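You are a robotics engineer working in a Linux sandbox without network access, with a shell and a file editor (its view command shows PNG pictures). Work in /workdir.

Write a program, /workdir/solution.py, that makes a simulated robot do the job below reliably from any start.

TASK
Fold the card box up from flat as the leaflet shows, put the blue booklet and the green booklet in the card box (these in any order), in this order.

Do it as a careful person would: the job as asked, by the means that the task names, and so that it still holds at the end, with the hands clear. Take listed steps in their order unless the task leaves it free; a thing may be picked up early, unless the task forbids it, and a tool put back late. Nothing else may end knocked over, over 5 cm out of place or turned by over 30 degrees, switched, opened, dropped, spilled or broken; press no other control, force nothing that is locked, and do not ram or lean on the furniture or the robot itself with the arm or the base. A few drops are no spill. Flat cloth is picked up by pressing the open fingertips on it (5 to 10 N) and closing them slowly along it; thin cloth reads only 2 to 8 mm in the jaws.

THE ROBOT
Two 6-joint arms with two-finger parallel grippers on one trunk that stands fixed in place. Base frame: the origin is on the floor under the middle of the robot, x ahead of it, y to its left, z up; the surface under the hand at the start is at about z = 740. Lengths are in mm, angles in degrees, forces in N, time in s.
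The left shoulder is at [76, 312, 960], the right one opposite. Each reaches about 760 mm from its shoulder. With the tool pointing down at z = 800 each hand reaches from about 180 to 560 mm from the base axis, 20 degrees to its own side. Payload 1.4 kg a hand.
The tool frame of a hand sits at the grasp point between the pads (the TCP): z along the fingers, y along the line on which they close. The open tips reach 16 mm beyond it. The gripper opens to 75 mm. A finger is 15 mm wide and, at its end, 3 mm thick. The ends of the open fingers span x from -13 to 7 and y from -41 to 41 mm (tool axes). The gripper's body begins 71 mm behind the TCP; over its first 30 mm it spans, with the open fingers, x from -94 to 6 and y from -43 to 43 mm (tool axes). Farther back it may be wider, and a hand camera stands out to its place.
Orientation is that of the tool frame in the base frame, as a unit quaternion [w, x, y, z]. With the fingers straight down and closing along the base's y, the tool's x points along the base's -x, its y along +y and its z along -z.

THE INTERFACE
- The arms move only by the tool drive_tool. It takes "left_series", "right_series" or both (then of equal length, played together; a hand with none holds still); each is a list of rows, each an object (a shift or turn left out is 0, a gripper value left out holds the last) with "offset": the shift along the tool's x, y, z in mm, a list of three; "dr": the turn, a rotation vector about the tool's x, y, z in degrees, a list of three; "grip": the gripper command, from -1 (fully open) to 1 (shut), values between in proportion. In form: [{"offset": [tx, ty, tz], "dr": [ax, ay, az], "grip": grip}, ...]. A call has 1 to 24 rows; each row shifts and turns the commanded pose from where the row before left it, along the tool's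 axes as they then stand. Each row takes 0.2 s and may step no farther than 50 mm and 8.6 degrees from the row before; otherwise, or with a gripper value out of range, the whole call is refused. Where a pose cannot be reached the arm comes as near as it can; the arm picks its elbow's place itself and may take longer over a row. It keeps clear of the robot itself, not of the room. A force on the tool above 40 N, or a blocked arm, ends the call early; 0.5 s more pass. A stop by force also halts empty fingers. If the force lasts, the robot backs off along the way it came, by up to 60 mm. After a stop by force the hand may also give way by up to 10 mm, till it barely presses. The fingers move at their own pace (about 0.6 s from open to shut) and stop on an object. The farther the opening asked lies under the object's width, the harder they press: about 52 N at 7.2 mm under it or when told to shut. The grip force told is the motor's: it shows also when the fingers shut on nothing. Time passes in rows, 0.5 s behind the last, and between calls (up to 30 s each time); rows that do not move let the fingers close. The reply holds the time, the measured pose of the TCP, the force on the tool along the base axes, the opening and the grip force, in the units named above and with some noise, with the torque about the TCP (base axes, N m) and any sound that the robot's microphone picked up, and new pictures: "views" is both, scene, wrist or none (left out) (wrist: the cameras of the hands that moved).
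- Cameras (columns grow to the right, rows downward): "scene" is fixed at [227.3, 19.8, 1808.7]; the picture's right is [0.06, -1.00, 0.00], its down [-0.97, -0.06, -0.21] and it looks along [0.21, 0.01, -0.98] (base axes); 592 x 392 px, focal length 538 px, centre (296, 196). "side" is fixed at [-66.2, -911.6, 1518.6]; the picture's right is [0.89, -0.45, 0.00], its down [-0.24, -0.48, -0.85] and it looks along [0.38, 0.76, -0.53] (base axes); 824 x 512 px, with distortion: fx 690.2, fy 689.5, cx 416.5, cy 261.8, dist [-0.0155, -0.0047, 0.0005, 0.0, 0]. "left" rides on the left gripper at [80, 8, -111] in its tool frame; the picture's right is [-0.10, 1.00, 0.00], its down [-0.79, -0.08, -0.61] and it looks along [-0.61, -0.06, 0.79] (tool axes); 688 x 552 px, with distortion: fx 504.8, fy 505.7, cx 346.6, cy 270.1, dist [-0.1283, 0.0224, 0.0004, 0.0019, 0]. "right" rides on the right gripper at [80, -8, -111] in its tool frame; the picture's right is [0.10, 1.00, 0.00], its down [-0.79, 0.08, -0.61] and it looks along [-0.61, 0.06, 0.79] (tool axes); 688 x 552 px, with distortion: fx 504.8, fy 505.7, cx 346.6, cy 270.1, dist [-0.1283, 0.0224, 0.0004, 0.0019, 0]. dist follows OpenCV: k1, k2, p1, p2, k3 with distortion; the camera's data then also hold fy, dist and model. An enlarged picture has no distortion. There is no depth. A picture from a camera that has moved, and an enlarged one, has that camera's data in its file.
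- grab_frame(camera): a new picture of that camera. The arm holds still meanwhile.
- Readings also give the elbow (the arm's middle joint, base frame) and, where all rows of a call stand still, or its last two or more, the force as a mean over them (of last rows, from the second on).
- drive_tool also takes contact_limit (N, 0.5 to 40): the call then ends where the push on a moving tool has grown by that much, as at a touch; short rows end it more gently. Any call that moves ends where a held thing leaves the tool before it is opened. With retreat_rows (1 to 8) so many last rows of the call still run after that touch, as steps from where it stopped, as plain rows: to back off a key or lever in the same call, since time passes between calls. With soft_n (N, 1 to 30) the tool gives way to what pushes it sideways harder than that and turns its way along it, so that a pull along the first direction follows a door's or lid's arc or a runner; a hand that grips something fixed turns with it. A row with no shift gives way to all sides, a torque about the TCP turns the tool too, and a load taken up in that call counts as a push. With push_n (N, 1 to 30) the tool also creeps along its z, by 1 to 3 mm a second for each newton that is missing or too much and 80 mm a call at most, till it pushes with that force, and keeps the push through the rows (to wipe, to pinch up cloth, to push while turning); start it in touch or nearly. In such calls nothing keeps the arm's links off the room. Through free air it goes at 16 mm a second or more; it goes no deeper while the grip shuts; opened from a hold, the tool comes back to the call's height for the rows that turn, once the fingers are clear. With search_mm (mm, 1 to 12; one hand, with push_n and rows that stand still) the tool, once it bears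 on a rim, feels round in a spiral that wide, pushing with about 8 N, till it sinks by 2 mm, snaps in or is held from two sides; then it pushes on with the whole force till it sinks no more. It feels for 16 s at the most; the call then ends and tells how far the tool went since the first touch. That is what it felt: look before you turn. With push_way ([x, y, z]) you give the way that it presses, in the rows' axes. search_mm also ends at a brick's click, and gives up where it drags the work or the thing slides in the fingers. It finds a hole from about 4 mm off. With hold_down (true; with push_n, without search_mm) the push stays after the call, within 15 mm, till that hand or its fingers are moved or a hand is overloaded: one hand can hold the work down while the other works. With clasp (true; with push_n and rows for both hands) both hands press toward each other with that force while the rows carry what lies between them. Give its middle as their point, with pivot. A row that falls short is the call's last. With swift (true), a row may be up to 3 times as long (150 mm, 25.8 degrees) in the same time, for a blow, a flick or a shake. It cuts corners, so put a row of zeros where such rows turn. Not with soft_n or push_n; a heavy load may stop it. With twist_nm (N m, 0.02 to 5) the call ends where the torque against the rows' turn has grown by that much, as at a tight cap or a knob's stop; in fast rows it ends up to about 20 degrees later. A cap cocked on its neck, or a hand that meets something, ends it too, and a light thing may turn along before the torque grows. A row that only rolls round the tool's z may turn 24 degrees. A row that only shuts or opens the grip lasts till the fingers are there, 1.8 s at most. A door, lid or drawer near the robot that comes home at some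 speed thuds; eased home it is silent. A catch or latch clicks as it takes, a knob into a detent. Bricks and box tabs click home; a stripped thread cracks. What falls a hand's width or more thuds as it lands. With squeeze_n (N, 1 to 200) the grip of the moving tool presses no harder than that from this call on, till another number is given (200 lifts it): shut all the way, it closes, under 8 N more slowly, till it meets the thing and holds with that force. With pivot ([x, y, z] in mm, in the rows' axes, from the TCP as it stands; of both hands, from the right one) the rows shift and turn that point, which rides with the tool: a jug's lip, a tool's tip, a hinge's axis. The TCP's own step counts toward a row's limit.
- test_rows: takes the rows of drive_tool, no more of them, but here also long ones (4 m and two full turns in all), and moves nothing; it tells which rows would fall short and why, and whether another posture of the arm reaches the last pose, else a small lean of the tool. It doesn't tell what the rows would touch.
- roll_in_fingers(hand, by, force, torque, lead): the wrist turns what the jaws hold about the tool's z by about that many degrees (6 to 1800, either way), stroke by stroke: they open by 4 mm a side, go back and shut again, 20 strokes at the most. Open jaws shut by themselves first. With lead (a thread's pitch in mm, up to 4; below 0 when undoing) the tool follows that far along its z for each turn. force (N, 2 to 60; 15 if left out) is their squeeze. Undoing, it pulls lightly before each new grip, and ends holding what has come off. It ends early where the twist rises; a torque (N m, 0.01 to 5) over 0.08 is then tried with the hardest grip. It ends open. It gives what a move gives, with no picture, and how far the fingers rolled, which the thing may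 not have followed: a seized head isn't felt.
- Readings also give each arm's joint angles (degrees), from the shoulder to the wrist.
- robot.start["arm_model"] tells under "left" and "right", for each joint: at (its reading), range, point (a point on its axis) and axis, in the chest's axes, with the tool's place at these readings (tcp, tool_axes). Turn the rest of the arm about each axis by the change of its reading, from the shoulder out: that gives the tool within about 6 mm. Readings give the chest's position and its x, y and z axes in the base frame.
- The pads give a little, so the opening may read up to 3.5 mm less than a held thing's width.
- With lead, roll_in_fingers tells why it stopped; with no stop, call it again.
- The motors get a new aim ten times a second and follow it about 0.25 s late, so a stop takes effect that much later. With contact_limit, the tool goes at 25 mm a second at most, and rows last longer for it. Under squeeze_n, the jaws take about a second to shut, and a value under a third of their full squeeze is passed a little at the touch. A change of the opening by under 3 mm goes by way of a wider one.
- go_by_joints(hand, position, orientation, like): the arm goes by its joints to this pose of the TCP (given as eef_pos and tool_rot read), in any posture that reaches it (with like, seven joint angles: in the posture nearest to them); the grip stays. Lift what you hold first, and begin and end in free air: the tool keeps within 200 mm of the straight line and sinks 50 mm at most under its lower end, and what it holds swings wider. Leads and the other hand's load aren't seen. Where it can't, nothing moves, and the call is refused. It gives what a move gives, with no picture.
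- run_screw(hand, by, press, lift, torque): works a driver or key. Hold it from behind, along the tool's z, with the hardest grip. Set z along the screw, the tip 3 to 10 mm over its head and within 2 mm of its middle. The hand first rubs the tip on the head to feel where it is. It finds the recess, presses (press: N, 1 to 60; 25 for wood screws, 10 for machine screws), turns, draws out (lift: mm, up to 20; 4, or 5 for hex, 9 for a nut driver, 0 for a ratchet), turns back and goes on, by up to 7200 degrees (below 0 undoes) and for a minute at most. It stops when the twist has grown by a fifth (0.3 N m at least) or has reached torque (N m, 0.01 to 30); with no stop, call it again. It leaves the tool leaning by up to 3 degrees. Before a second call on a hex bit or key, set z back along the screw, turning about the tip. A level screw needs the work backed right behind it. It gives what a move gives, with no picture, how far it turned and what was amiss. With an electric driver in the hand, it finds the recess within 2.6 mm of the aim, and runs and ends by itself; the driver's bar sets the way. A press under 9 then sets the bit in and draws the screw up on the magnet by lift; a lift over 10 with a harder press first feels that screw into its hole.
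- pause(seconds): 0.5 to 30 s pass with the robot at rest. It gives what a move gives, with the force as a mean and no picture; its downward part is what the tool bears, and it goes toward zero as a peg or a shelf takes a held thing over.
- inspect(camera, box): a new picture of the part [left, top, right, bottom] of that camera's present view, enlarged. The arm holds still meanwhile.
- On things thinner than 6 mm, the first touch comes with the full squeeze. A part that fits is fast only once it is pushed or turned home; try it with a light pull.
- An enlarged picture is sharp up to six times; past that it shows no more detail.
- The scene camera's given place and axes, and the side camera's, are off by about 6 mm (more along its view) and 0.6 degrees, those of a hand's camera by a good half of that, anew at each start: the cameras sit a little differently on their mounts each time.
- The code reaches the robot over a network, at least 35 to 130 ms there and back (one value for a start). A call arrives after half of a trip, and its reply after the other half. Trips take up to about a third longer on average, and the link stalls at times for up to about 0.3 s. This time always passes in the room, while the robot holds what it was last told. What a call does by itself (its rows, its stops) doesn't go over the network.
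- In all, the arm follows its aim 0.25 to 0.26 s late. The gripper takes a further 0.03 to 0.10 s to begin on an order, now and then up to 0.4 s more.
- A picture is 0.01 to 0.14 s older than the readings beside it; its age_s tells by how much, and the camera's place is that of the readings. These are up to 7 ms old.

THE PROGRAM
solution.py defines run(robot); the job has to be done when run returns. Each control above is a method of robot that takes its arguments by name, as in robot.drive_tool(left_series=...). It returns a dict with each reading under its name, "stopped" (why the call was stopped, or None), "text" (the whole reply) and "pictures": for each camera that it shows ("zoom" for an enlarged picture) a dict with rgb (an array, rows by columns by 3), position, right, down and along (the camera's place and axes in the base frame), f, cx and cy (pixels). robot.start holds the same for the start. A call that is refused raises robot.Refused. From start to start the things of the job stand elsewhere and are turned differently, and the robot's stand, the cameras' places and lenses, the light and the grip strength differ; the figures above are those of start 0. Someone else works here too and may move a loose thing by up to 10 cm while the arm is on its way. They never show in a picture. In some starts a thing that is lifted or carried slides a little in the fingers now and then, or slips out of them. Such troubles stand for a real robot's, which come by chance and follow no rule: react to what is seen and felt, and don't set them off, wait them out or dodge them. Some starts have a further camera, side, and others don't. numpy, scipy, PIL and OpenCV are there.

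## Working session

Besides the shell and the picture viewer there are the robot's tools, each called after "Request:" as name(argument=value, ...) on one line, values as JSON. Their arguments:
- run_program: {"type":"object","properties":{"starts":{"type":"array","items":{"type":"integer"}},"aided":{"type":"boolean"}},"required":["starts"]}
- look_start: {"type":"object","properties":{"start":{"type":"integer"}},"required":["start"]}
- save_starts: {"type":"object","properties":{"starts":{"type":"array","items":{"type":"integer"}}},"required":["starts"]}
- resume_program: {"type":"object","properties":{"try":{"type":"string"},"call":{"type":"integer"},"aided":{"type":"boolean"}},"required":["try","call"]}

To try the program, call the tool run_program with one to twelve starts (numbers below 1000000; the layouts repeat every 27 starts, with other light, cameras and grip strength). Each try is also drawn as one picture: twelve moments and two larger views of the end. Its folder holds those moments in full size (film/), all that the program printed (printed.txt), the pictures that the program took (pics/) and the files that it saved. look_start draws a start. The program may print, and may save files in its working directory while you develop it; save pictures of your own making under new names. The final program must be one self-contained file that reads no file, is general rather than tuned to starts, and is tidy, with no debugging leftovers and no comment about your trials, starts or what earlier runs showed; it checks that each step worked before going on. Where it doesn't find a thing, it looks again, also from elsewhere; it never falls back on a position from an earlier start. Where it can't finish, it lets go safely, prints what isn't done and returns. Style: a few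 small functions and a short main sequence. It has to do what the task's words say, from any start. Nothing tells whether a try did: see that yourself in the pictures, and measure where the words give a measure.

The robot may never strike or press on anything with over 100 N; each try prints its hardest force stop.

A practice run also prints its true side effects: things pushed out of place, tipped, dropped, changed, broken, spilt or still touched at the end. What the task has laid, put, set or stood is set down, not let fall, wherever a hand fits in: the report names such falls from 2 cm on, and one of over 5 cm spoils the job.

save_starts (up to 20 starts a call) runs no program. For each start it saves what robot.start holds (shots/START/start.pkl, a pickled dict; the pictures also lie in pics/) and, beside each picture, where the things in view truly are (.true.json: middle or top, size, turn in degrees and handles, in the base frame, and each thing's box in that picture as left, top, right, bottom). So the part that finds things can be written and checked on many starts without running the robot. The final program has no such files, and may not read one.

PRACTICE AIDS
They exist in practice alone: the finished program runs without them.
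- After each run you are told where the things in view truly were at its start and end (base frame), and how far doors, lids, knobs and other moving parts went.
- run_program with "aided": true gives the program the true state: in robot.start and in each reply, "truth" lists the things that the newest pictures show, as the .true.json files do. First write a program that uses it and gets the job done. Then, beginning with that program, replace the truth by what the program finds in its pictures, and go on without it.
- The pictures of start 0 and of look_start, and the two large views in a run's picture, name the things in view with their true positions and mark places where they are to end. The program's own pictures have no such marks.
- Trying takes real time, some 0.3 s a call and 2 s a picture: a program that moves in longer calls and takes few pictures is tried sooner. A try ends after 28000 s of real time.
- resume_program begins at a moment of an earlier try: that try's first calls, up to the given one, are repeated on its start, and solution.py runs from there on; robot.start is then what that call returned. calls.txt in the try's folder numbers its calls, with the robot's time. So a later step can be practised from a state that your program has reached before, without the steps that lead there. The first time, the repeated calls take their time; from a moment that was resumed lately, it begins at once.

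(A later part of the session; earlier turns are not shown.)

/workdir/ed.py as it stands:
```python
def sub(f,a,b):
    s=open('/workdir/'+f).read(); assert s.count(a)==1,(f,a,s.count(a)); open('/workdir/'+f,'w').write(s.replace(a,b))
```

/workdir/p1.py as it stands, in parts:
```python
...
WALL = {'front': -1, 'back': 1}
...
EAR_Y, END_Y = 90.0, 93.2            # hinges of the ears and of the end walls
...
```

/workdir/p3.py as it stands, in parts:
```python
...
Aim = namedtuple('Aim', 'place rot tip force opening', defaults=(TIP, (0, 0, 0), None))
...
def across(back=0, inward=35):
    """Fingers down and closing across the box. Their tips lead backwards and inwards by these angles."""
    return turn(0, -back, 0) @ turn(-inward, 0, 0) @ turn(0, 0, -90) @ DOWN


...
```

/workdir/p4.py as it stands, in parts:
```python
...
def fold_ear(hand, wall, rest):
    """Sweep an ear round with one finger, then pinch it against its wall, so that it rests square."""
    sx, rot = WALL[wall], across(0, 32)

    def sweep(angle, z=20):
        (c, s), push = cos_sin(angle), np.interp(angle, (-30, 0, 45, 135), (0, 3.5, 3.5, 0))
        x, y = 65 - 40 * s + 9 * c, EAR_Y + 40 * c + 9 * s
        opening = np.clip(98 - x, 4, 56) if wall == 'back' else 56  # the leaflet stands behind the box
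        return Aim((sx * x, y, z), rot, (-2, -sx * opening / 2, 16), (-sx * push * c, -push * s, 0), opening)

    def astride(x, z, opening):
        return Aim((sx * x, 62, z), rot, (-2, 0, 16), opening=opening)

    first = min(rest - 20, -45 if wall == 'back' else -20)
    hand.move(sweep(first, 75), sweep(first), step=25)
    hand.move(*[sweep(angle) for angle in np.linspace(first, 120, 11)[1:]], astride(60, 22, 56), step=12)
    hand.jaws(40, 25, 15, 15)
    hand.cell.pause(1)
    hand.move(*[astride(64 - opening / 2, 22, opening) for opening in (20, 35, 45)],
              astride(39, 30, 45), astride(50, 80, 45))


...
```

```bash
cd /workdir && cat p1.py p3.py dev.py
```

```text
"""Fold the card tray up from flat, then lay the blue and the green booklet in it.

Lengths are in mm, angles in degrees, forces in N. Places on the box are given in its own frame:
the origin lies on the work board under the middle of the base, x points to the back wall and y to
the left end. Moves are written for the left hand; for the right one they are mirrored in y.
"""
import re
from collections import namedtuple
from contextlib import suppress

import cv2
import numpy as np
from scipy.ndimage import map_coordinates
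from scipy.optimize import least_squares
from scipy.spatial.transform import Rotation

SIDE = {'left': 1, 'right': -1}
WALL = {'front': -1, 'back': 1}
BOARD_Z = 752.0                      # top of the work board
BOARD_END = 140.0                    # its far edge, from the x at which the blank lay at first ('home')
MID = 1.4                            # half the card's thickness
WALL_X, WALL_HEIGHT = 61.5, 48.2     # hinge and height of the long walls
EAR_Y, END_Y = 90.0, 93.2            # hinges of the ears and of the end walls
TABS = 2                             # of each end flap; each clicks as it goes into its slot
BOOKLET = np.array([86, 56, 22])     # length, width and height as it lies
PAGES = np.array([82, 17, 56])       # the same for its pages, when it stands on edge
TIP = np.array([5.0, 0.0, 16.0])     # end of the shut fingers, in tool axes


class Failed(Exception):
    """A step did not work."""


def turn(*vector):
    """The rotation matrix of a rotation vector."""
    return cv2.Rodrigues(np.radians(np.array(vector, float)))[0]


def rotvec(matrix):
    return np.degrees(cv2.Rodrigues(matrix)[0].ravel())


def cos_sin(angle):
    return np.cos(np.radians(angle)), np.sin(np.radians(angle))


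def read_pose(reply, hand):
    w, x, y, z = reply[hand + '_tool_rot']
    return np.array(reply[hand + '_eef_pos']), Rotation.from_quat([x, y, z, w]).as_matrix()


class Arm:
    """Kinematics of one arm, with the errors of its readings and the give of its joints."""

    STIFFNESS = np.array([80, 80, 80, 10, 10, 10.0])  # N m / rad
    MOST_GIVE = 11.5                                  # a joint that lags much more counts as blocked
    ERROR_SPREAD = np.array([2, 2, 2, 3, 3, 3, 12, 12, 0.3, 3, 3, 7, 0.4, 0.4, 0.4])

    def __init__(self, start, hand):
        model, chest = start['arm_model'][hand], np.array(start['chest position'])
        used = [i for i, axis in enumerate(model['axis']) if any(axis)]
        self.axes = [np.array(model['axis'][i]) / np.linalg.norm(model['axis'][i]) for i in used]
        self.points = np.array(model['point'])[used] + chest
        self.at = np.array(model['at'])[used]
        self.limits = np.array(model['range'])[used].T + [[1.5], [-1.5]]
        self.limits[0, 2] = 35  # the elbow stays bent
        self.tcp = np.array(model['tcp']) + chest
        self.tool = Rotation.from_matrix(np.array(model['tool_axes']).T).as_matrix()
        self.error = np.zeros(15)  # joint offsets, shift of the base, shift and turn of the camera

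    def forward(self, joints, tip=(0, 0, 0)):
        """Place of a point of the tool, the tool's axes and that point's Jacobian."""
        rot, shift, axes, points = np.eye(3), np.zeros(3), [], []
        for axis, point, angle in zip(self.axes, self.points, joints - self.at):
            axes.append(rot @ axis)
            points.append(rot @ point + shift)
            step = turn(*axis * angle)
            shift, rot = rot @ (point - step @ point) + shift, rot @ step
        place = rot @ (self.tcp + self.tool @ tip) + shift
        return place, rot @ self.tool, np.c_[np.cross(axes, place - points) / 1e3, axes].T

    def inverse(self, place, rot, tip=(0, 0, 0), slack=0):
        """Joints for a pose. At a joint's limit (moved by slack) the place counts, not the turn."""
        joints, weight = np.array([25, 40, 95, 40, 80, 0.0]), np.array([1, 1, 1, 0.04, 0.04, 0.04])
        low, high = self.limits + slack
        for _ in range(40):
            now, axes, jacobian = self.forward(joints, tip)
            miss = np.r_[(place - now) / 1e3, np.radians(rotvec(rot @ axes.T))] * weight
            free = np.ones(6)
            for _ in range(2):
                a = jacobian * weight[:, None] * free
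                step = np.degrees(np.linalg.solve(a.T @ a + 1e-5 * np.eye(6), a.T @ miss))
                free = free * ~((joints <= low) & (step < 0) | (joints >= high) & (step > 0))
            if abs(step).max() < 0.005:
                break
            joints = np.clip(joints + step / max(1, abs(step).max() / 20), low, high)
        return joints

    def joints_of(self, pose):
        return self.inverse(*pose, slack=np.array([[-18], [10]]))

    def true_pose(self, joints, error=None):
        error = self.error if error is None else error
        place, rot, _ = self.forward(joints + error[:6])
        return place + error[6:9], rot

    def command(self, place, rot, tip, force):
        """The pose to ask for, so that the tip truly comes to the place and pushes with the force."""
        offset = self.error[:6]
        for _ in range(2):
            joints = self.inverse(place - self.error[6:9], rot, tip, offset)
            give = np.degrees(self.forward(joints, tip)[2][:3].T @ force / self.STIFFNESS)
            offset = self.error[:6] - give / max(1, abs(give).max() / self.MOST_GIVE)
        return self.forward(np.clip(joints - offset, *self.limits))[:2]



# ------------------------------------------------------------------------------------------ moving

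# Where a point of the tool (tip) is to be, how the tool is turned, and with what force it pushes.
Aim = namedtuple('Aim', 'place rot tip force opening', defaults=(TIP, (0, 0, 0), None))
DOWN = np.diag([-1.0, 1.0, -1.0])


def across(back=0, inward=35):
    """Fingers down and closing across the box. Their tips lead backwards and inwards by these angles."""
    return turn(0, -back, 0) @ turn(-inward, 0, 0) @ turn(0, 0, -90) @ DOWN


def along(inward=0, yaw=0):
    """Fingers down and closing along the box."""
    return turn(-inward, 0, 0) @ turn(0, 0, yaw) @ DOWN


class Cell:
    """The robot's controls, its last readings and what is known of the box."""

    def __init__(self, robot):
        self.robot, self.reply, self.clicks = robot, robot.start, 0
        self.box = {'x': 420, 'y': 0, 'yaw': 0}
        self.laid = set()  # colours of the booklets that have been put in
        self.hands = Hand(self, 'left'), Hand(self, 'right')

    def call(self, control, **arguments):
        try:
            reply = getattr(self.robot, control)(**arguments)
        except self.robot.Refused as refusal:
            for hand in self.hands:
                hand.asked = hand.read()
            raise Failed(f'{control} was refused: {refusal}')
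        self.reply = {**self.reply, **reply}
        self.clicks += reply['text'].count('click')
        for hand in self.hands:
            if reply['stopped'] or f'{hand.name} hand out of reach' in reply['text']:
                hand.asked = hand.read()
        return reply

    def pause(self, seconds):
        self.call('pause', seconds=seconds)

    def scene(self):
        return View(self.call('grab_frame', camera='scene')['pictures']['scene'])

    def move(self, ways, step=15):
        """Take each hand through its aims. A stop because the jaws lost touch does not end the way."""
        for _ in range(8):
            plans = {hand: hand.plan(aims, step) for hand, aims in ways.items()}
            done = self.play(plans)
            if done is None:
                return
            ways = {hand: ways[hand][plan[min(done, len(plan) - 1)][2]:] for hand, plan in plans.items()}
        raise Failed('the move keeps stopping')

    def play(self, plans):
        """Drive the planned rows. Gives the number of the row where the jaws lost touch, if they did."""
        length = max(len(plan) for plan in plans.values())
        for first in range(0, length, 24):
            count, series = min(24, length - first), {}
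            for hand, plan in plans.items():
                rows = [row for row, _, _ in plan[first:first + count]]
                series[hand.name + '_series'] = rows + [{'offset': [0, 0, 0]}] * (count - len(rows))
                hand.asked = plan[:first + count][-1][1]
            reply = self.call('drive_tool', **series)
            trouble = reply['stopped'] or re.search(r'out of reach.*|$', reply['text']).group()
            if 'left the tool' in trouble:
                return first + int(re.search(r'row (\d+)', trouble).group(1)) - 1
            if trouble:
                raise Failed(trouble)
        return None


class Hand:
    """One arm with its gripper. It keeps track of the pose last asked for, from which rows count."""

    def __init__(self, cell, name):
        self.cell, self.name, self.arm = cell, name, Arm(cell.robot.start, name)
        self.mirror = np.diag([1, SIDE[name], 1])
        self.asked = self.read()
        self.put_down = []  # the aims by which it sets down what it holds

    def read(self):
        return read_pose(self.cell.reply, self.name)

    def opening(self):
        return self.cell.reply[self.name + '_opening']

    def local(self, point):
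        """A point of the room in the box's frame, as this hand has it."""
        origin, axes = box_frame(self.cell.box)
        return self.mirror @ axes.T @ (point - origin)

    def pose(self, tip=TIP):
        """Where the tip truly is and how the tool is turned, in the box's frame."""
        place, rot = self.arm.true_pose(self.arm.joints_of(self.read()))
        rot = rot @ self.mirror
        return self.local(place + rot @ tip), self.mirror @ box_frame(self.cell.box)[1].T @ rot

    def where(self, tip=TIP):
        return self.pose(tip)[0]

    def command(self, aim):
        origin, axes = box_frame(self.cell.box)
        axes = axes @ self.mirror
        return self.arm.command(origin + axes @ aim.place, axes @ aim.rot @ self.mirror,
                                self.mirror @ aim.tip, axes @ aim.force)

    def plan(self, aims, step):
        """The rows that lead through the aims, each with the pose that it asks for and its aim's number."""
        (place, rot), plan = self.asked, []
        for number, aim in enumerate(aims):
            goal, axes = self.command(aim)
            shift, twist = goal - place, rotvec(rot.T @ axes)
            count = int(max(1, np.ceil(np.linalg.norm(shift) / step), np.ceil(np.linalg.norm(twist) / 8)))
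            for _ in range(count):
                row = {'offset': (rot.T @ shift / count).tolist(), 'dr': (twist / count).tolist()}
                if aim.opening is not None:
                    row['grip'] = 1 - aim.opening / 37.5
                place, rot = place + shift / count, rot @ turn(*twist / count)
                plan.append((row, (place, rot), number))
        return plan

    def move(self, *aims, step=15):
        self.cell.move({self: aims}, step)

    def jump(self, aim):
        """Go to an aim in free air by the joints, which also sets the asked pose anew."""
        place, rot = self.command(aim)
        x, y, z, w = Rotation.from_matrix(rot).as_quat().tolist()
        self.asked = place, rot
        reply = self.cell.call('go_by_joints', hand=self.name, position=place.tolist(), orientation=[w, x, y, z],
                               like=self.cell.reply[self.name + '_joint angles'])
        if reply['stopped']:
            raise Failed(reply['stopped'])

    def jaws(self, *openings, squeeze=200):
        rows = [{'grip': 1 - opening / 37.5} for opening in openings]
        self.cell.call('drive_tool', squeeze_n=squeeze, **{self.name + '_series': rows})

    def view(self):
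        self.cell.pause(0.5)  # a picture is older than its readings, so the arm has to be at rest
        picture = self.cell.call('grab_frame', camera=self.name)['pictures'][self.name]
        return View(picture, self.arm, self.read())



# ================= dev wrapper
import sys, pickle, time, builtins
np.set_printoptions(linewidth=200,formatter={'float':lambda x:'%g'%(round(x,1)+0)})
_f=open('log.txt','w'); TR={}; N=[0]; HIST={}; OFF=[None]; SEEN={}; VIEWS=[]; PICS=[0]; ASKED={}
def log(*a): _f.write(' '.join(map(str,a))+'\n'); _f.flush()
def print(*a): log('PRINT',*a); builtins.print(*a)
def _who():
    f=sys._getframe(2)
    while f.f_code.co_name in ('call','play','move','jaws','jump','view','pause','scene','_call','_move','_wrap','see','<lambda>'): f=f.f_back
    return '%s:%d'%(f.f_code.co_name[:9],f.f_lineno-f.f_code.co_firstlineno)
def _ang():
    o=[''.join(w[0] for w in n.split()[2:])+'%d'%t['now'] for n,t in TR.items() if 'now' in t and abs(t['now'])>1.5 and abs(t['now']-SEEN.get(n,0))>1.5]
    SEEN.update({n:t['now'] for n,t in TR.items() if 'now' in t and abs(t['now']-SEEN.get(n,0))>1.5})
    return ' '.join(o)
def _err(cell):
    b=TR.get('card box')
    if not b or OFF[0] is None: return ''
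    c0,y0,m0,my0=OFF[0]; p=turn(0,0,my0-y0)@(np.array(b['centre'])-c0)+m0
    return 'box%s'%np.array([p[0]-cell.box['x'],p[1]-cell.box['y'],b['yaw']+90-y0+my0-cell.box['yaw']]).round(1)+(' t%d'%b['tilt'] if b['tilt']>1 else '')
_c=Cell.call
def _call(s,control,**k):
    st={a:b for a,b in s.__dict__.items() if a not in('robot','hands','reply')}
    HIST[N[0]]=pickle.dumps((N[0],st,[{a:[tuple(x) for x in b] if a=='put_down' else ASKED.get(h.name,b) if a=='asked' else b for a,b in h.__dict__.items() if a not in('cell','arm')} for h in s.hands],[h.arm.__dict__ for h in s.hands],OFF[0]))
    r=_c(s,control,**k); N[0]+=1; PICS[0]+=control=='grab_frame'
    ASKED.update({h.name:h.asked for h in s.hands})
    for t in r.get('truth',[]): TR[t['name']]=t
    for l in r['text'].split('\n'):
        if not re.match(r'taken|stops so far|time_s|(left|right)_|chest|stopped: None|\w+ joints allow|.*times; it has|truth|head pan',l) and l.strip(): log('   NOTE',N[0],l[:150])
    if r['stopped']: log('   STOP',N[0],r['stopped'][:70])
    return r
Cell.call=_call
def _line(h,aim=None):
    o=[N[0],_who(),h.name[0]]
    if aim is not None:
        w=h.where(aim.tip); o+=[w.round(),'e',(w-aim.place).round()]
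    log(*o,'op%.1f'%h.opening(),_ang(),_err(h.cell))
_m=Cell.move
def _move(s,ways,step=15):
    _m(s,ways,step)
    for h,a in ways.items(): _line(h,a[-1])
Cell.move=_move
_j=Hand.jump
def _wrap(h,aim): _j(h,aim); _line(h,aim)
Hand.jump=_wrap
_w=Hand.jaws
def _wrap(h,*a,**k): _w(h,*a,**k); _line(h)
Hand.jaws=_wrap
_fb=fit_box; FITS=[]
def fit_box(view,box,spread,reach):
    b,n=_fb(view,box,spread,reach); FITS.append((n,b,view,spread)); return b,n
def _fitlog():
    if not FITS: return
    n,b,view,spread=max(FITS,key=lambda f:f[0]); full=lambda k:'card box '+k+('' if 'ear' in k else ' wall' if k.split()[-1]!='top' else '')
    tr=lambda k: TR.get(full('back' if k=='tilt' else k).replace(' top',' wall top'),{}).get('now',np.nan)
    log(N[0],'FIT n',[f[0] for f in FITS],' '.join('%s %.1f/%.1f'%(k,b.get(k,0),tr(k)) for k in spread if k not in('x','y','yaw','z')),np.array([b['x'],b['y'],b['yaw']]),_err(type('o',(),{'box':b})))
< truncated lines 321-322 >
...=see
def see(*a):
    try: return _see(*a)
    finally: _fitlog()
_fa=fit_arm
def fit_arm(arm,views,box,touches=()):
    e=arm.error; n=_fa(arm,views,box,touches)
    if touches: p,R=arm.true_pose(touches[0],e); q,Q=arm.true_pose(touches[0]); log('ARM',n,arm.error,'touch %.1f>%.1f'%((p+R@TIP)[2]-754.8,(q+Q@TIP)[2]-754.8))
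    return n
_mh=measure_hinge
def measure_hinge(view,box,hinge,angles):
    a=_mh(view,box,hinge,angles); log(N[0],'HINGE',hinge,a,'/',TR.get('card box '+hinge,{}).get('now')); return a
_fn=locate
def locate(cell):
    try: d=_fn(cell)
    finally: _fitlog()
    t=TR.get('card box'); b=cell.box
    if t and OFF[0] is None: OFF[0]=(np.array(t['centre']),t['yaw']+90,np.array([b['x'],b['y'],753]),b['yaw']); log('TRUE',np.array(t['centre']))
    return d
_fc=find_cover
def find_cover(view,colour,near,within):
    f=_fc(view,colour,near,within); t=TR.get(colour+' booklet')
    if f and t and OFF[0]:
        c0,y0,m0,my0=OFF[0]; p=turn(0,0,my0-y0)@(np.array(t['centre'])-c0)+m0; log(N[0],'COVER',colour,f[0],'err',(p-f[0])[:2],round((t['yaw']-f[1]+90)%180-90),'z',t['centre'][2],'tilt',t['tilt'])
    else: log(N[0],'COVER',colour,f)
    VIEWS.append((N[0],PICS[0],view.place,view.axes,(colour,near,within),t))
    return f
def _final():
    o=[''.join(w[0] for w in n.split()[2:])+'%d'%t['now'] for n,t in TR.items() if 'now' in t and not 76<t['now']<102]
    b=TR.get('card box')
    return ' '.join(o)+' '+' '.join(str(np.array(TR[c+' booklet']['centre'])-b['centre']) for c in ('blue','green') if c+' booklet' in TR)
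def restore(robot,state):
    n,st,hs,arms,OFF[0]=pickle.loads(state); N[0]=n; c=Cell.__new__(Cell); c.__dict__.update(st); c.robot=robot; c.reply=robot.start; H=[]
    for d,a in zip(hs,arms):
        h=Hand.__new__(Hand); h.__dict__.update(d); h.cell=c; h.put_down=[Aim(*x) for x in h.put_down]; h.arm=Arm.__new__(Arm); h.arm.__dict__.update(a); H.append(h)
    c.hands=tuple(H); return c
_run=run; STATE=None
def run(robot):
    for t in robot.start.get('truth',[]): TR[t['name']]=t
    try:
        if STATE:
            c=restore(robot,STATE)
            try: resumed(c,*c.hands)
            except Failed as e: print('Not done:',e)
        else: _run(robot)
    finally: pickle.dump(VIEWS,open('views.pkl','wb')); pickle.dump(HIST,open('hist.pkl','wb')); log('END',N[0],_final())
```

```bash
cd /workdir && cat p2.py && ls runs | tail -30 && cat ends.py
```

```text
# ---------------------------------------------------------------------------------- the box's shape

def panel_outlines():
    """The outline of each panel of the flat blank, with the hinges that carry it, outermost first."""
    def mirrored(half):
        return half + [(-x, y) for x, y in half[::-1]]

    panels = [(mirrored([(WALL_X, -END_Y), (WALL_X, END_Y)]), [])]
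    for wall, sx in WALL.items():
        long_hinge = (wall, 0, sx * WALL_X)
        edge = sx * (WALL_X + WALL_HEIGHT)
        panels.append(([(sx * WALL_X, -EAR_Y), (edge, -EAR_Y), (edge, EAR_Y), (sx * WALL_X, EAR_Y)], [long_hinge]))
        for end, sy in SIDE.items():
            ear = np.array([(63.5, 90), (107.2, 90), (105.5, 122), (92, 147), (69.3, 147), (63.5, 141)])
            panels.append((ear * [sx, sy], [(f'{end} {wall} ear', 1, sy * EAR_Y), long_hinge]))
    for end, sy in SIDE.items():
        hinges = []
        for name, half in (('outer', [(63, END_Y), (63, 141.2)]), ('top', [(59, 141.2), (59, 148.1)]),
                           ('inner', [(59, 148.1), (56, 194), (45, 194), (43, 197.3), (23, 197.3), (21, 194)])):
            hinges = [(f'{end} {name}', 1, sy * half[0][1])] + hinges
            panels.append((np.array(mirrored(half)) * [1, sy], hinges))
    return [(np.array(outline, float), hinges) for outline, hinges in panels]


PANELS = panel_outlines()


def bend(points, axis, at, angle):
    """Turn points upwards about the crease that lies at this coordinate of the flat blank."""
    c, s = cos_sin(angle * np.sign(at))
    along, up, out = points[:, axis] - at, points[:, 2] - MID, points.copy()
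    out[:, axis], out[:, 2] = at + along * c - up * s, MID + along * s + up * c
    return out


def box_frame(box):
    return np.array([box['x'], box['y'], BOARD_Z + box.get('z', 0)]), turn(0, 0, box['yaw'])


def folded(box, panel, points):
    """Where points of a flat panel are in the room. A box is a dict of its place and hinge angles."""
    for name, axis, at in PANELS[panel][1]:
        points = bend(points, axis, at, box.get(name, 0))
    if 'tilt' in box and ('back', 0, WALL_X) not in PANELS[panel][1]:  # all but the back wall is tipped up
        points = bend(points, 0, WALL_X, -box['tilt'])
    origin, axes = box_frame(box)
    return points @ axes.T + origin


def edge_samples(outline):
    """Points about 4 mm apart on both faces of a panel's edge, each followed by one a step further."""
    samples = []
    for a, b in zip(outline, np.roll(outline, -1, 0)):
        length = np.linalg.norm(b - a)
        for s in np.linspace(2, length - 2, int(length / 4.5)):
            samples += [[*(a + (b - a) * t / length), z] for z in (0, 2 * MID) for t in (s, s + 1)]
    return np.array(samples)


SAMPLES = [edge_samples(outline) for outline, _ in PANELS]


# ------------------------------------------------------------------------------------------ seeing

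class View:
    """A picture with its camera. A hand's camera is placed by its arm's errors."""

    def __init__(self, picture, arm=None, pose=None):
        self.picture, self.arm = picture, arm
        self.place = np.array(picture['position'], float)
        self.axes = np.array([picture['right'], picture['down'], picture['along']]).T
        if arm:
            self.joints = arm.joints_of(pose)
            self.mount = pose[1].T @ (self.place - pose[0]), pose[1].T @ self.axes
            self.set_error(arm.error)
        self.rgb = cv2.GaussianBlur(picture['rgb'].astype(np.float32), (0, 0), 1.0)
        self.light = self.rgb.sum(2) + 10
        self.warmth = self.rgb[..., 0] - self.rgb[..., 2]
        self.tint = self.warmth / self.light
        self.card = (self.tint > 0.08) & (self.light > 130)
        self.board = (self.tint < 0.03) & (self.light > 70)

    def set_error(self, error):
        place, rot = self.arm.true_pose(self.joints, error)
        self.axes = rot @ self.mount[1] @ turn(*error[12:])
        self.place = place + rot @ self.mount[0] + self.axes @ error[9:12]

    def project(self, points):
        p, q = self.picture, (points - self.place) @ self.axes
        x, y = np.moveaxis(q[..., :2] / np.maximum(q[..., 2:], 1), -1, 0)
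        k1, k2, p1, p2, k3 = p.get('dist', np.zeros(5))
        r = np.minimum(x * x + y * y, 1.5)
        gain = 1 + k1 * r + k2 * r ** 2 + k3 * r ** 3
        x, y = x * gain + 2 * p1 * x * y + p2 * (r + 2 * x * x), y * gain + p1 * (r + 2 * y * y) + 2 * p2 * x * y
        return np.stack([p['f'] * x + p['cx'], p.get('fy', p['f']) * y + p['cy']], -1)

    def on_level(self, pixels, z):
        """The points at this height that these pixels show."""
        p = self.picture
        lens = np.array([[p['f'], 0, p['cx']], [0, p.get('fy', p['f']), p['cy']], [0, 0, 1]])
        flat = cv2.undistortPoints(pixels.astype(float), lens, np.array(p.get('dist', np.zeros(5)), float))[:, 0]
        rays = np.c_[flat, np.ones(len(flat))] @ self.axes.T
        return self.place + rays * (z - self.place[2]) / np.minimum(rays[:, 2:], -1e-3)

    def pixels_per_mm(self, box):
        return self.picture['f'] / np.linalg.norm(self.place - box_frame(box)[0])


def sample(image, pixels, order=1):
    return map_coordinates(image.astype(np.float32), [pixels[..., 1], pixels[..., 0]], order=order)


def with_normals(pixels):
    """Projected edge samples, without their followers but with unit vectors across the edge."""
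    normal = (pixels[1::2] - pixels[::2])[:, ::-1] * [1, -1]
    return pixels[::2], normal / (np.linalg.norm(normal, axis=1)[:, None] + 1e-9)


class Silhouette:
    """The points of the box that lie on its outline in a view, and the edges that they match."""

    def __init__(self, view, box, margin=0):
        self.view = view
        mask = np.zeros([2 * (n + 2 * margin) for n in view.tint.shape], np.uint8)
        for i, (outline, _) in enumerate(PANELS):
            for z in (0, MID, 2 * MID):
                corners = np.c_[outline, np.full(len(outline), z)]
                ring = np.linspace(corners, np.roll(corners, -1, 0), 8, axis=1).reshape(-1, 3)
                pixels = np.clip(view.project(folded(box, i, ring)) + margin, -5000, 5000)
                cv2.fillPoly(mask, [np.round(pixels * 16).astype(np.int32)], 1, shift=3)
        mask = cv2.morphologyEx(mask, cv2.MORPH_CLOSE, np.ones((5, 5), np.uint8))
        self.panel = np.concatenate([np.full(len(flat) // 2, i) for i, flat in enumerate(SAMPLES)])
        self.flat = np.concatenate(SAMPLES)[::2]
        points = np.concatenate([folded(box, i, flat) for i, flat in enumerate(SAMPLES)])
        self.pixel, normal = with_normals(view.project(points))
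        covered = [sample(mask, 2 * (self.pixel + margin + normal * d), 0) for d in (-2.5, -1, 1, 2.5)]
        outward = covered[0] + covered[1] - covered[2] - covered[3]
        self.normal = normal * np.sign(outward)[:, None]
        behind = view.on_level(self.pixel[:, None], BOARD_Z)[:, 0]
        self.keep((abs(outward) == 2) & (behind < box.get('home', np.inf) + BOARD_END - 5))

    def keep(self, chosen):
        for name in ('panel', 'flat', 'pixel', 'normal'):
            setattr(self, name, getattr(self, name)[chosen])

    def points(self, box):
        points = np.zeros((len(self.flat), 3))
        for i in set(self.panel):
            points[self.panel == i] = folded(box, i, self.flat[self.panel == i])
        return points

    def match(self, reach):
        """Move each point to the sharpest step from card to board nearby; drop those without."""
        steps = np.arange(-reach - 3, reach + 3.1, 0.5)
        line = self.pixel[:, None] + self.normal[:, None] * steps[:, None]
        tint, warmth, light = (sample(image, line) for image in (self.view.tint, self.view.warmth, self.view.light))
        inner, outer = slice(0, -12), slice(12, None)
        good = (tint[:, inner] - tint[:, outer] > 0.11) & (tint[:, inner] > 0.06) & (tint[:, outer] < 0.05)
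        good &= (light[:, inner] > 110) & (light[:, outer] > 50)
        slope = (warmth[:, 4:-8] - warmth[:, 8:-4]) * good
        peak = np.clip(slope - 0.7 * slope.max(1, keepdims=True), 0, None)
        peak *= abs(np.arange(slope.shape[1]) - slope.argmax(1)[:, None]) <= 4
        self.pixel = self.pixel + self.normal * (peak @ steps[6:-6] / (peak.sum(1) + 1e-9))[:, None]
        self.keep(slope.max(1) > 3)
        return self

    def misses(self, box):
        return ((self.view.project(self.points(box)) - self.pixel) * self.normal).sum(1)


def slide_box(view, box, reach):
    """Slide the box over the board to where most of its outline lies between card and board."""
    scale = view.pixels_per_mm(box)
    outline = Silhouette(view, box, int(reach * scale))
    outline.keep(slice(None, None, max(1, len(outline.flat) // 200)))
    grid = np.arange(-reach, reach + 1, 4)
    shifts = np.stack(np.meshgrid(grid, grid, 0), -1).reshape(-1, 1, 3)
    pixels, step = view.project(outline.points(box) + shifts), (1 + 3.5 * scale) * outline.normal
    score = (sample(view.card, pixels - step, 0) * sample(view.board, pixels + step, 0)).sum(1)
    x, y, _ = shifts[(score - 0.01 * np.linalg.norm(shifts[:, 0], axis=1)).argmax(), 0]
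    return {**box, 'x': box['x'] + x, 'y': box['y'] + y}


def fit_box(view, box, spread, reach):
    """Fit the box's values named in spread to a view. Also gives the number of points that agree."""
    box = slide_box(view, box, reach)
    names, scale = list(spread), np.array(list(spread.values()), float)
    first, values = np.array([box.get(n, 0) for n in names], float), np.zeros(len(names))
    state = lambda v: {**box, **dict(zip(names, first + v * scale))}
    for width in np.array([10, 7.5, 5, 3, 1]) * max(0.8, view.pixels_per_mm(box)) + 1.5:
        outline = Silhouette(view, state(values)).match(width)
        if len(outline.flat) < 20:
            return box, 0
        values = robust_fit(lambda v: outline.misses(state(v)) / max(1.5, width / 3), values)
    return state(values), int((abs(outline.misses(state(values))) < 1.5).sum())


def robust_fit(misses, values):
    """Least squares that tolerates stray misses; the values are expected to be about 0 +- 1."""
    weight = 1
    for _ in range(3):
        values = least_squares(lambda v: np.r_[misses(v) * weight, v], values, method='lm', max_nfev=60).x
        weight = 1 / np.sqrt(1 + (2 * misses(values)) ** 2)
    return values


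def fit_arm(arm, views, box, touches=()):
    """Find the arm's errors from its views of the flat blank (the last is new) and its touches on it.

    Gives the least number of points that agree in a view.
    """
    def place_cameras(values):
        for view in views:
            view.set_error(values * arm.ERROR_SPREAD)

    def misses(values, outlines, noise):
        place_cameras(values)
        poses = [arm.true_pose(joints, values * arm.ERROR_SPREAD) for joints in touches]
        heights = np.repeat([(place + rot @ TIP)[2] - BOARD_Z - 2 * MID for place, rot in poses], 60) / 4
        return np.concatenate([outline.misses(box) / noise for outline in outlines] + [heights])

    def fit(yaw, reach):
        values = arm.error / arm.ERROR_SPREAD
        place_cameras(values)
        seen = slide_box(views[-1], {**box, 'yaw': box['yaw'] + yaw}, reach)
        for width in (24, 16, 10, 6, 3):
            outlines = [Silhouette(view, box).match(min(width, 6)) for view in views[:-1]]
            outlines.append(Silhouette(views[-1], seen).match(width))
            values, seen = robust_fit(lambda v: misses(v, outlines, max(2, width / 3)), values), box
            place_cameras(values)
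        return min((abs(outline.misses(box)) < 2).sum() for outline in outlines), values

    fits = [fit(0, 32)] if len(views) > 1 else [fit(yaw, 100) for yaw in (0, -4, 4, -8, 8)]
    agreeing, values = max(fits, key=lambda fit: fit[0])
    arm.error = values * arm.ERROR_SPREAD
    return agreeing


def find_top(view, masks, block, near, within, least):
    """The middle of a block's top and the direction of its short side, from the mask that fits best, or None."""
    gap = np.ones((int(4 * view.picture['f'] / np.linalg.norm(view.place - near)) * 2 + 1,) * 2, np.uint8)
    best, z = None, BOARD_Z + block[2]
    for mask in masks:
        mask = cv2.morphologyEx(np.uint8(mask), cv2.MORPH_OPEN, np.ones((3, 3)))
        mask = cv2.morphologyEx(mask, cv2.MORPH_CLOSE, gap)
        for contour in cv2.findContours(mask, cv2.RETR_EXTERNAL, cv2.CHAIN_APPROX_SIMPLE)[0]:
            if cv2.contourArea(contour) < 200:
                continue
            points = view.on_level(contour, z)[:, :2].astype(np.float32)
            middle, size, yaw = cv2.minAreaRect(points)
            area = 0.7 * cv2.contourArea(cv2.convexHull(points)) + 0.3 * cv2.contourArea(points)  # stitches notch it
            misfit = abs(np.sort(size) - block[1::-1]).sum() + 100 * (1 - area / np.prod(size))
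            if misfit < least and np.linalg.norm(middle - near[:2]) < within:
                best, least = (np.array([*middle, z]), yaw + 90 * (size[0] > size[1])), misfit
    return best


def find_cover(view, colour, near, within):
    """The top of a booklet that lies flat. Colour is judged against the light, and with shadows damped."""
    masks = []
    for damping, levels in (0, np.arange(0.04, 0.3, 0.01)), (200, np.arange(0.005, 0.15, 0.005)):
        red, green, blue = np.moveaxis(view.rgb, -1, 0) / (view.light + damping)
        vivid = blue - 1.6 * green + 0.6 * red + 0.03 if colour == 'blue' else green - np.maximum(red, blue)
        masks += [(vivid > level) & (view.light > 25) for level in levels]
    return find_top(view, masks, BOOKLET, near, within, 30)


def find_pages(view, near):
    """The top of a booklet that stands on its long edge: a pale stripe of pages."""
    return find_top(view, [view.rgb.min(2) > level for level in range(70, 250, 10)], PAGES, near, 190, 16)


def measure_hinge(view, box, hinge, angles):
    """The angle, among these, at which the free edges of the hinge's panel fall on edges in the picture."""
    panel = next(i for i, (_, hinges) in enumerate(PANELS) if hinges and hinges[0][0] == hinge)
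    _, axis, at = PANELS[panel][1][0]
    flat = SAMPLES[panel].reshape(-1, 2, 3)
    flat, shade = flat[abs(flat[:, 0, axis] - at) > 8].reshape(-1, 3), np.log(view.light)

    def strength(angle):
        pixel, normal = with_normals(view.project(folded({**box, hinge: angle}, panel, flat)))
        line = sample(shade, pixel[:, None] + normal[:, None] * np.arange(-5, 6)[:, None])
        return np.log(0.03 + abs(line[:, 3:] - line[:, :-3]).max(1) * (line.min(1) > 0)).mean()

    return max(angles, key=strength)
088_start8112
088_start8113
088_start8114
089_start8114
090_start8114
091_start8114
092_start8114
093_start8114
094_start8114
095_start8114
096_start8114
097_start14
098_start10
099_start8115
099_start8116
099_start8117
099_start8118
099_start8119
099_start8120
100_start8119
101_start8121
101_start8122
101_start8123
101_start8124
101_start8125
101_start8126
102_start8125
103_start7
103_start8125
104_start7
import sys, glob, json
from PIL import Image, ImageDraw
runs = sorted(sum([glob.glob(f'runs/{p}*') for p in sys.argv[1:]], []))
W, H = 400, 300
s = Image.new('RGB', (W * 3, H * ((len(runs) + 2) // 3)))
import numpy as np
for i, r in enumerate(runs):
    f = sorted(glob.glob(r + '/pics/*_scene.png'))[-1]
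    c = json.load(open(f[:-3] + 'json')); im = Image.open(f).convert('RGB')
    q = (np.array([405, 30, 770]) - c['position']) @ np.array([c['right'], c['down'], c['along']]).T
    u, v = c['f'] * q[:2] / q[2] + (c['cx'], c['cy'])
    im = im.crop((int(u - 120), int(v - 90), int(u + 120), int(v + 90))).resize((W, H), Image.LANCZOS)
    ImageDraw.Draw(im).text((4, 4), r, fill='red'); s.paste(im, (i % 3 * W, i // 3 * H))
    print(r, repr(open(r + '/printed.txt').read()))
s.save('view/a.png')
```

```bash
cd /workdir && python3 - <<'E'
from ed import sub
sub('p4.py', """    sx, rot = WALL[wall], across(0, 32)

    def sweep(angle, z=20):""", """    sx, rot = WALL[wall], across(0, 32)
    room = hand.cell.box['home'] + LEAFLET_X - hand.cell.box['x']

    def sweep(angle, z=20):""")
sub('p4.py', """        x, y = 65 - 40 * s + 9 * c, EAR_Y + 40 * c + 9 * s
        opening = np.clip(98 - x, 4, 56) if wall == 'back' else 56  # the leaflet stands behind the box
        return Aim((sx * x, y, z), rot,""", """        x, y = sx * (65 - 40 * s + 9 * c), EAR_Y + 40 * c + 9 * s
        opening = np.clip(room - x, 4, 56)  # so that the other finger keeps off the leaflet
        return Aim((x, y, z), rot,""")
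sub('p1.py', """MID = 1.4  """, """LEAFLET_X = 172.0                    # and from there, how far the room in front of the standing leaflet goes
MID = 1.4  """)
E
grep -n "fold_ear\|look\|HINGE" runs/103_start7/log.txt | sed -n 1,40p; grep -n "fold_ear" runs/103_start8125/log.txt | head -12; cat re8.sh
```

```text
27:44 look:6 l [1 165 130] e [1 0 0] op0.2  box[-0.1 0 0]
28:45 look:7 l op74.7  box[-0.1 0 0]
38:53 look:6 l [-1 167 130] e [-1 2 0] op0.0  box[1 0.6 -1.1]
39:54 look:7 l op74.3  box[1 0.6 -1.1]
60:79 look:6 l [1 165 129] e [1 0 -1] op0.0  box[3.9 -0.9 1.1]
61:80 look:7 l op74.8  box[3.9 -0.9 1.1]
80:101 look:6 l [0 165 129] e [0 0 -1] op39.9  box[-1.5 -1.5 1.1]
81:102 look:7 l op75.1  box[-1.5 -1.5 1.1]
84:106 look:6 l [0 165 129] e [0 0 -1] op75.1  box[0.6 0.1 1.2]
85:107 look:7 l op75.1  box[0.6 0.1 1.2]
87:109 HINGE left back ear -9 / -9.4
88:109 HINGE left front ear 0 / 0.0
89:110 fold_ear:14 l [101 111 22] e [1 -1 2] op3.4  box[-0.2 -1.3 0.6]
90:111 fold_ear:15 l [88 92 27] e [28 30 5] op55.8 fw88 bw97 lbe17 box[-4.1 -4.4 -0.4]
91:112 fold_ear:16 l op14.8 lbe5 box[-3.1 -4.3 -0.4]
92:114 fold_ear:18 l [50 65 77] e [0 3 -3] op45.6 bw86 box[-5.1 -3.4 0.6]
93:115 fold_ear:14 l [-78 124 24] e [9 0 4] op56.4  box[-5.1 -3.4 0.6]
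94:116 fold_ear:15 l [-60 64 22] e [0 2 0] op56.4 lfe128 box[-4.1 -3.4 0.6]
95:117 fold_ear:16 l op15.3 lfe158 box[-3.1 -3.3 -0.4]
96:119 fold_ear:18 l [-51 62 78] e [-1 0 -2] op44.8 lfe88 box[-3.1 -3.3 -0.4]
97:120 look:6 l [-1 165 129] e [-1 0 -1] op44.8  box[-3.1 -3.3 -0.4]
98:121 look:7 l op74.6  box[-3.1 -3.3 -0.4]
100:123 HINGE left back ear 3 / 4.6
101:123 HINGE left front ear 90 / 88.7
102:124 fold_ear:14 l [101 111 22] e [1 -1 2] op3.1  box[-1.1 -0.4 0]
103:125 fold_ear:15 l [62 71 20] e [2 9 -2] op56.0 bw89 lbe124 box[-2 -6.4 -1]
104:126 fold_ear:16 l op14.6 bw85 lbe153 box[-2 -6.4 -1]
105:128 fold_ear:18 l [49 63 77] e [-1 1 -3] op44.5 bw87 lbe86 box[-2 -6.4 -1]
106:129 look:6 l [0 166 130] e [0 1 0] op44.5  box[-2 -5.4 -1]
107:130 look:7 l op75.0  box[-2 -5.4 -1]
109:132 HINGE left back ear 87 / 86.0
110:132 HINGE left front ear 87 / 88.7
145:165 look:6 l [0 164 129] e [0 -1 -1] op21.8  box[0.8 0 0.4]
146:166 look:7 l op74.9  box[0.8 0 0.4]
152:173 look:6 r [0 165 131] e [0 0 1] op30.0  box[-0.8 -2.5 -0.2]
153:174 look:7 r op74.7  box[-0.8 -2.5 -0.2]
155:176 HINGE right back ear -9 / -9.3
156:176 HINGE right front ear 0 / 0.0
157:177 fold_ear:14 r [101 112 22] e [1 0 2] op3.5  box[-1.1 2.7 0.3]
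158:178 fold_ear:15 r [57 66 20] e [-3 4 -2] op55.6 rbe126 box[-1.1 2.7 0.3]
78:101 fold_ear:14 l [100 112 22] e [0 0 2] op3.5  box[-0.8 -2.1 0.4]
79:102 fold_ear:15 l [65 74 21] e [5 12 -1] op56.5 fw88 lbe113 bw92 box[-4.6 -11.2 -1.6]
80:103 fold_ear:16 l op15.1 lbe135 bw83 box[-4.6 -11.2 -1.6]
81:105 fold_ear:18 l [50 64 75] e [0 2 -5] op44.4 lbe75 bw87 box[-4.6 -10.2 -0.6]
82:106 fold_ear:14 l [-77 125 24] e [10 0 4] op55.7  box[-4.6 -10.2 -0.6]
83:107 fold_ear:15 l [-56 62 24] e [4 0 2] op55.7 lfe121 box[-4.6 -10.2 -0.6]
84:108 fold_ear:16 l op15.0 lfe151 box[-4.6 -10.2 -0.6]
85:110 fold_ear:18 l [-51 62 77] e [-1 0 -3] op45.0 lfe83 box[-4.6 -10.2 -0.6]
135:158 fold_ear:14 r [101 110 23] e [1 -2 3] op3.8  box[-2.6 3 0.5]
136:159 fold_ear:15 r [56 67 21] e [-4 5 -1] op55.8 rbe125 box[-2.6 3 0.5]
137:160 fold_ear:16 r op15.0 rbe158 bw89 box[-2.6 2 0.5]
138:162 fold_ear:18 r [47 63 75] e [-3 1 -5] op45.3 rbe87 box[-2.6 2 0.5]
#!/bin/bash
# re8.sh : practice only - retry the right end of 088_start8114 from a parked moment, with the calibration of 089
./mk.sh 089_start8114 $1 "cell.box.update(flap_angles('right',50,10,5)); cell.clicks=0
for h in cell.hands: h.asked=h.read(); h.put_down=[]
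locate(cell)
for k in range($2):
    try: close_end(left,right); log('RESULT ok'); break
    except Failed as e: print(e); clear(cell); locate(cell)
clear(cell)"
```

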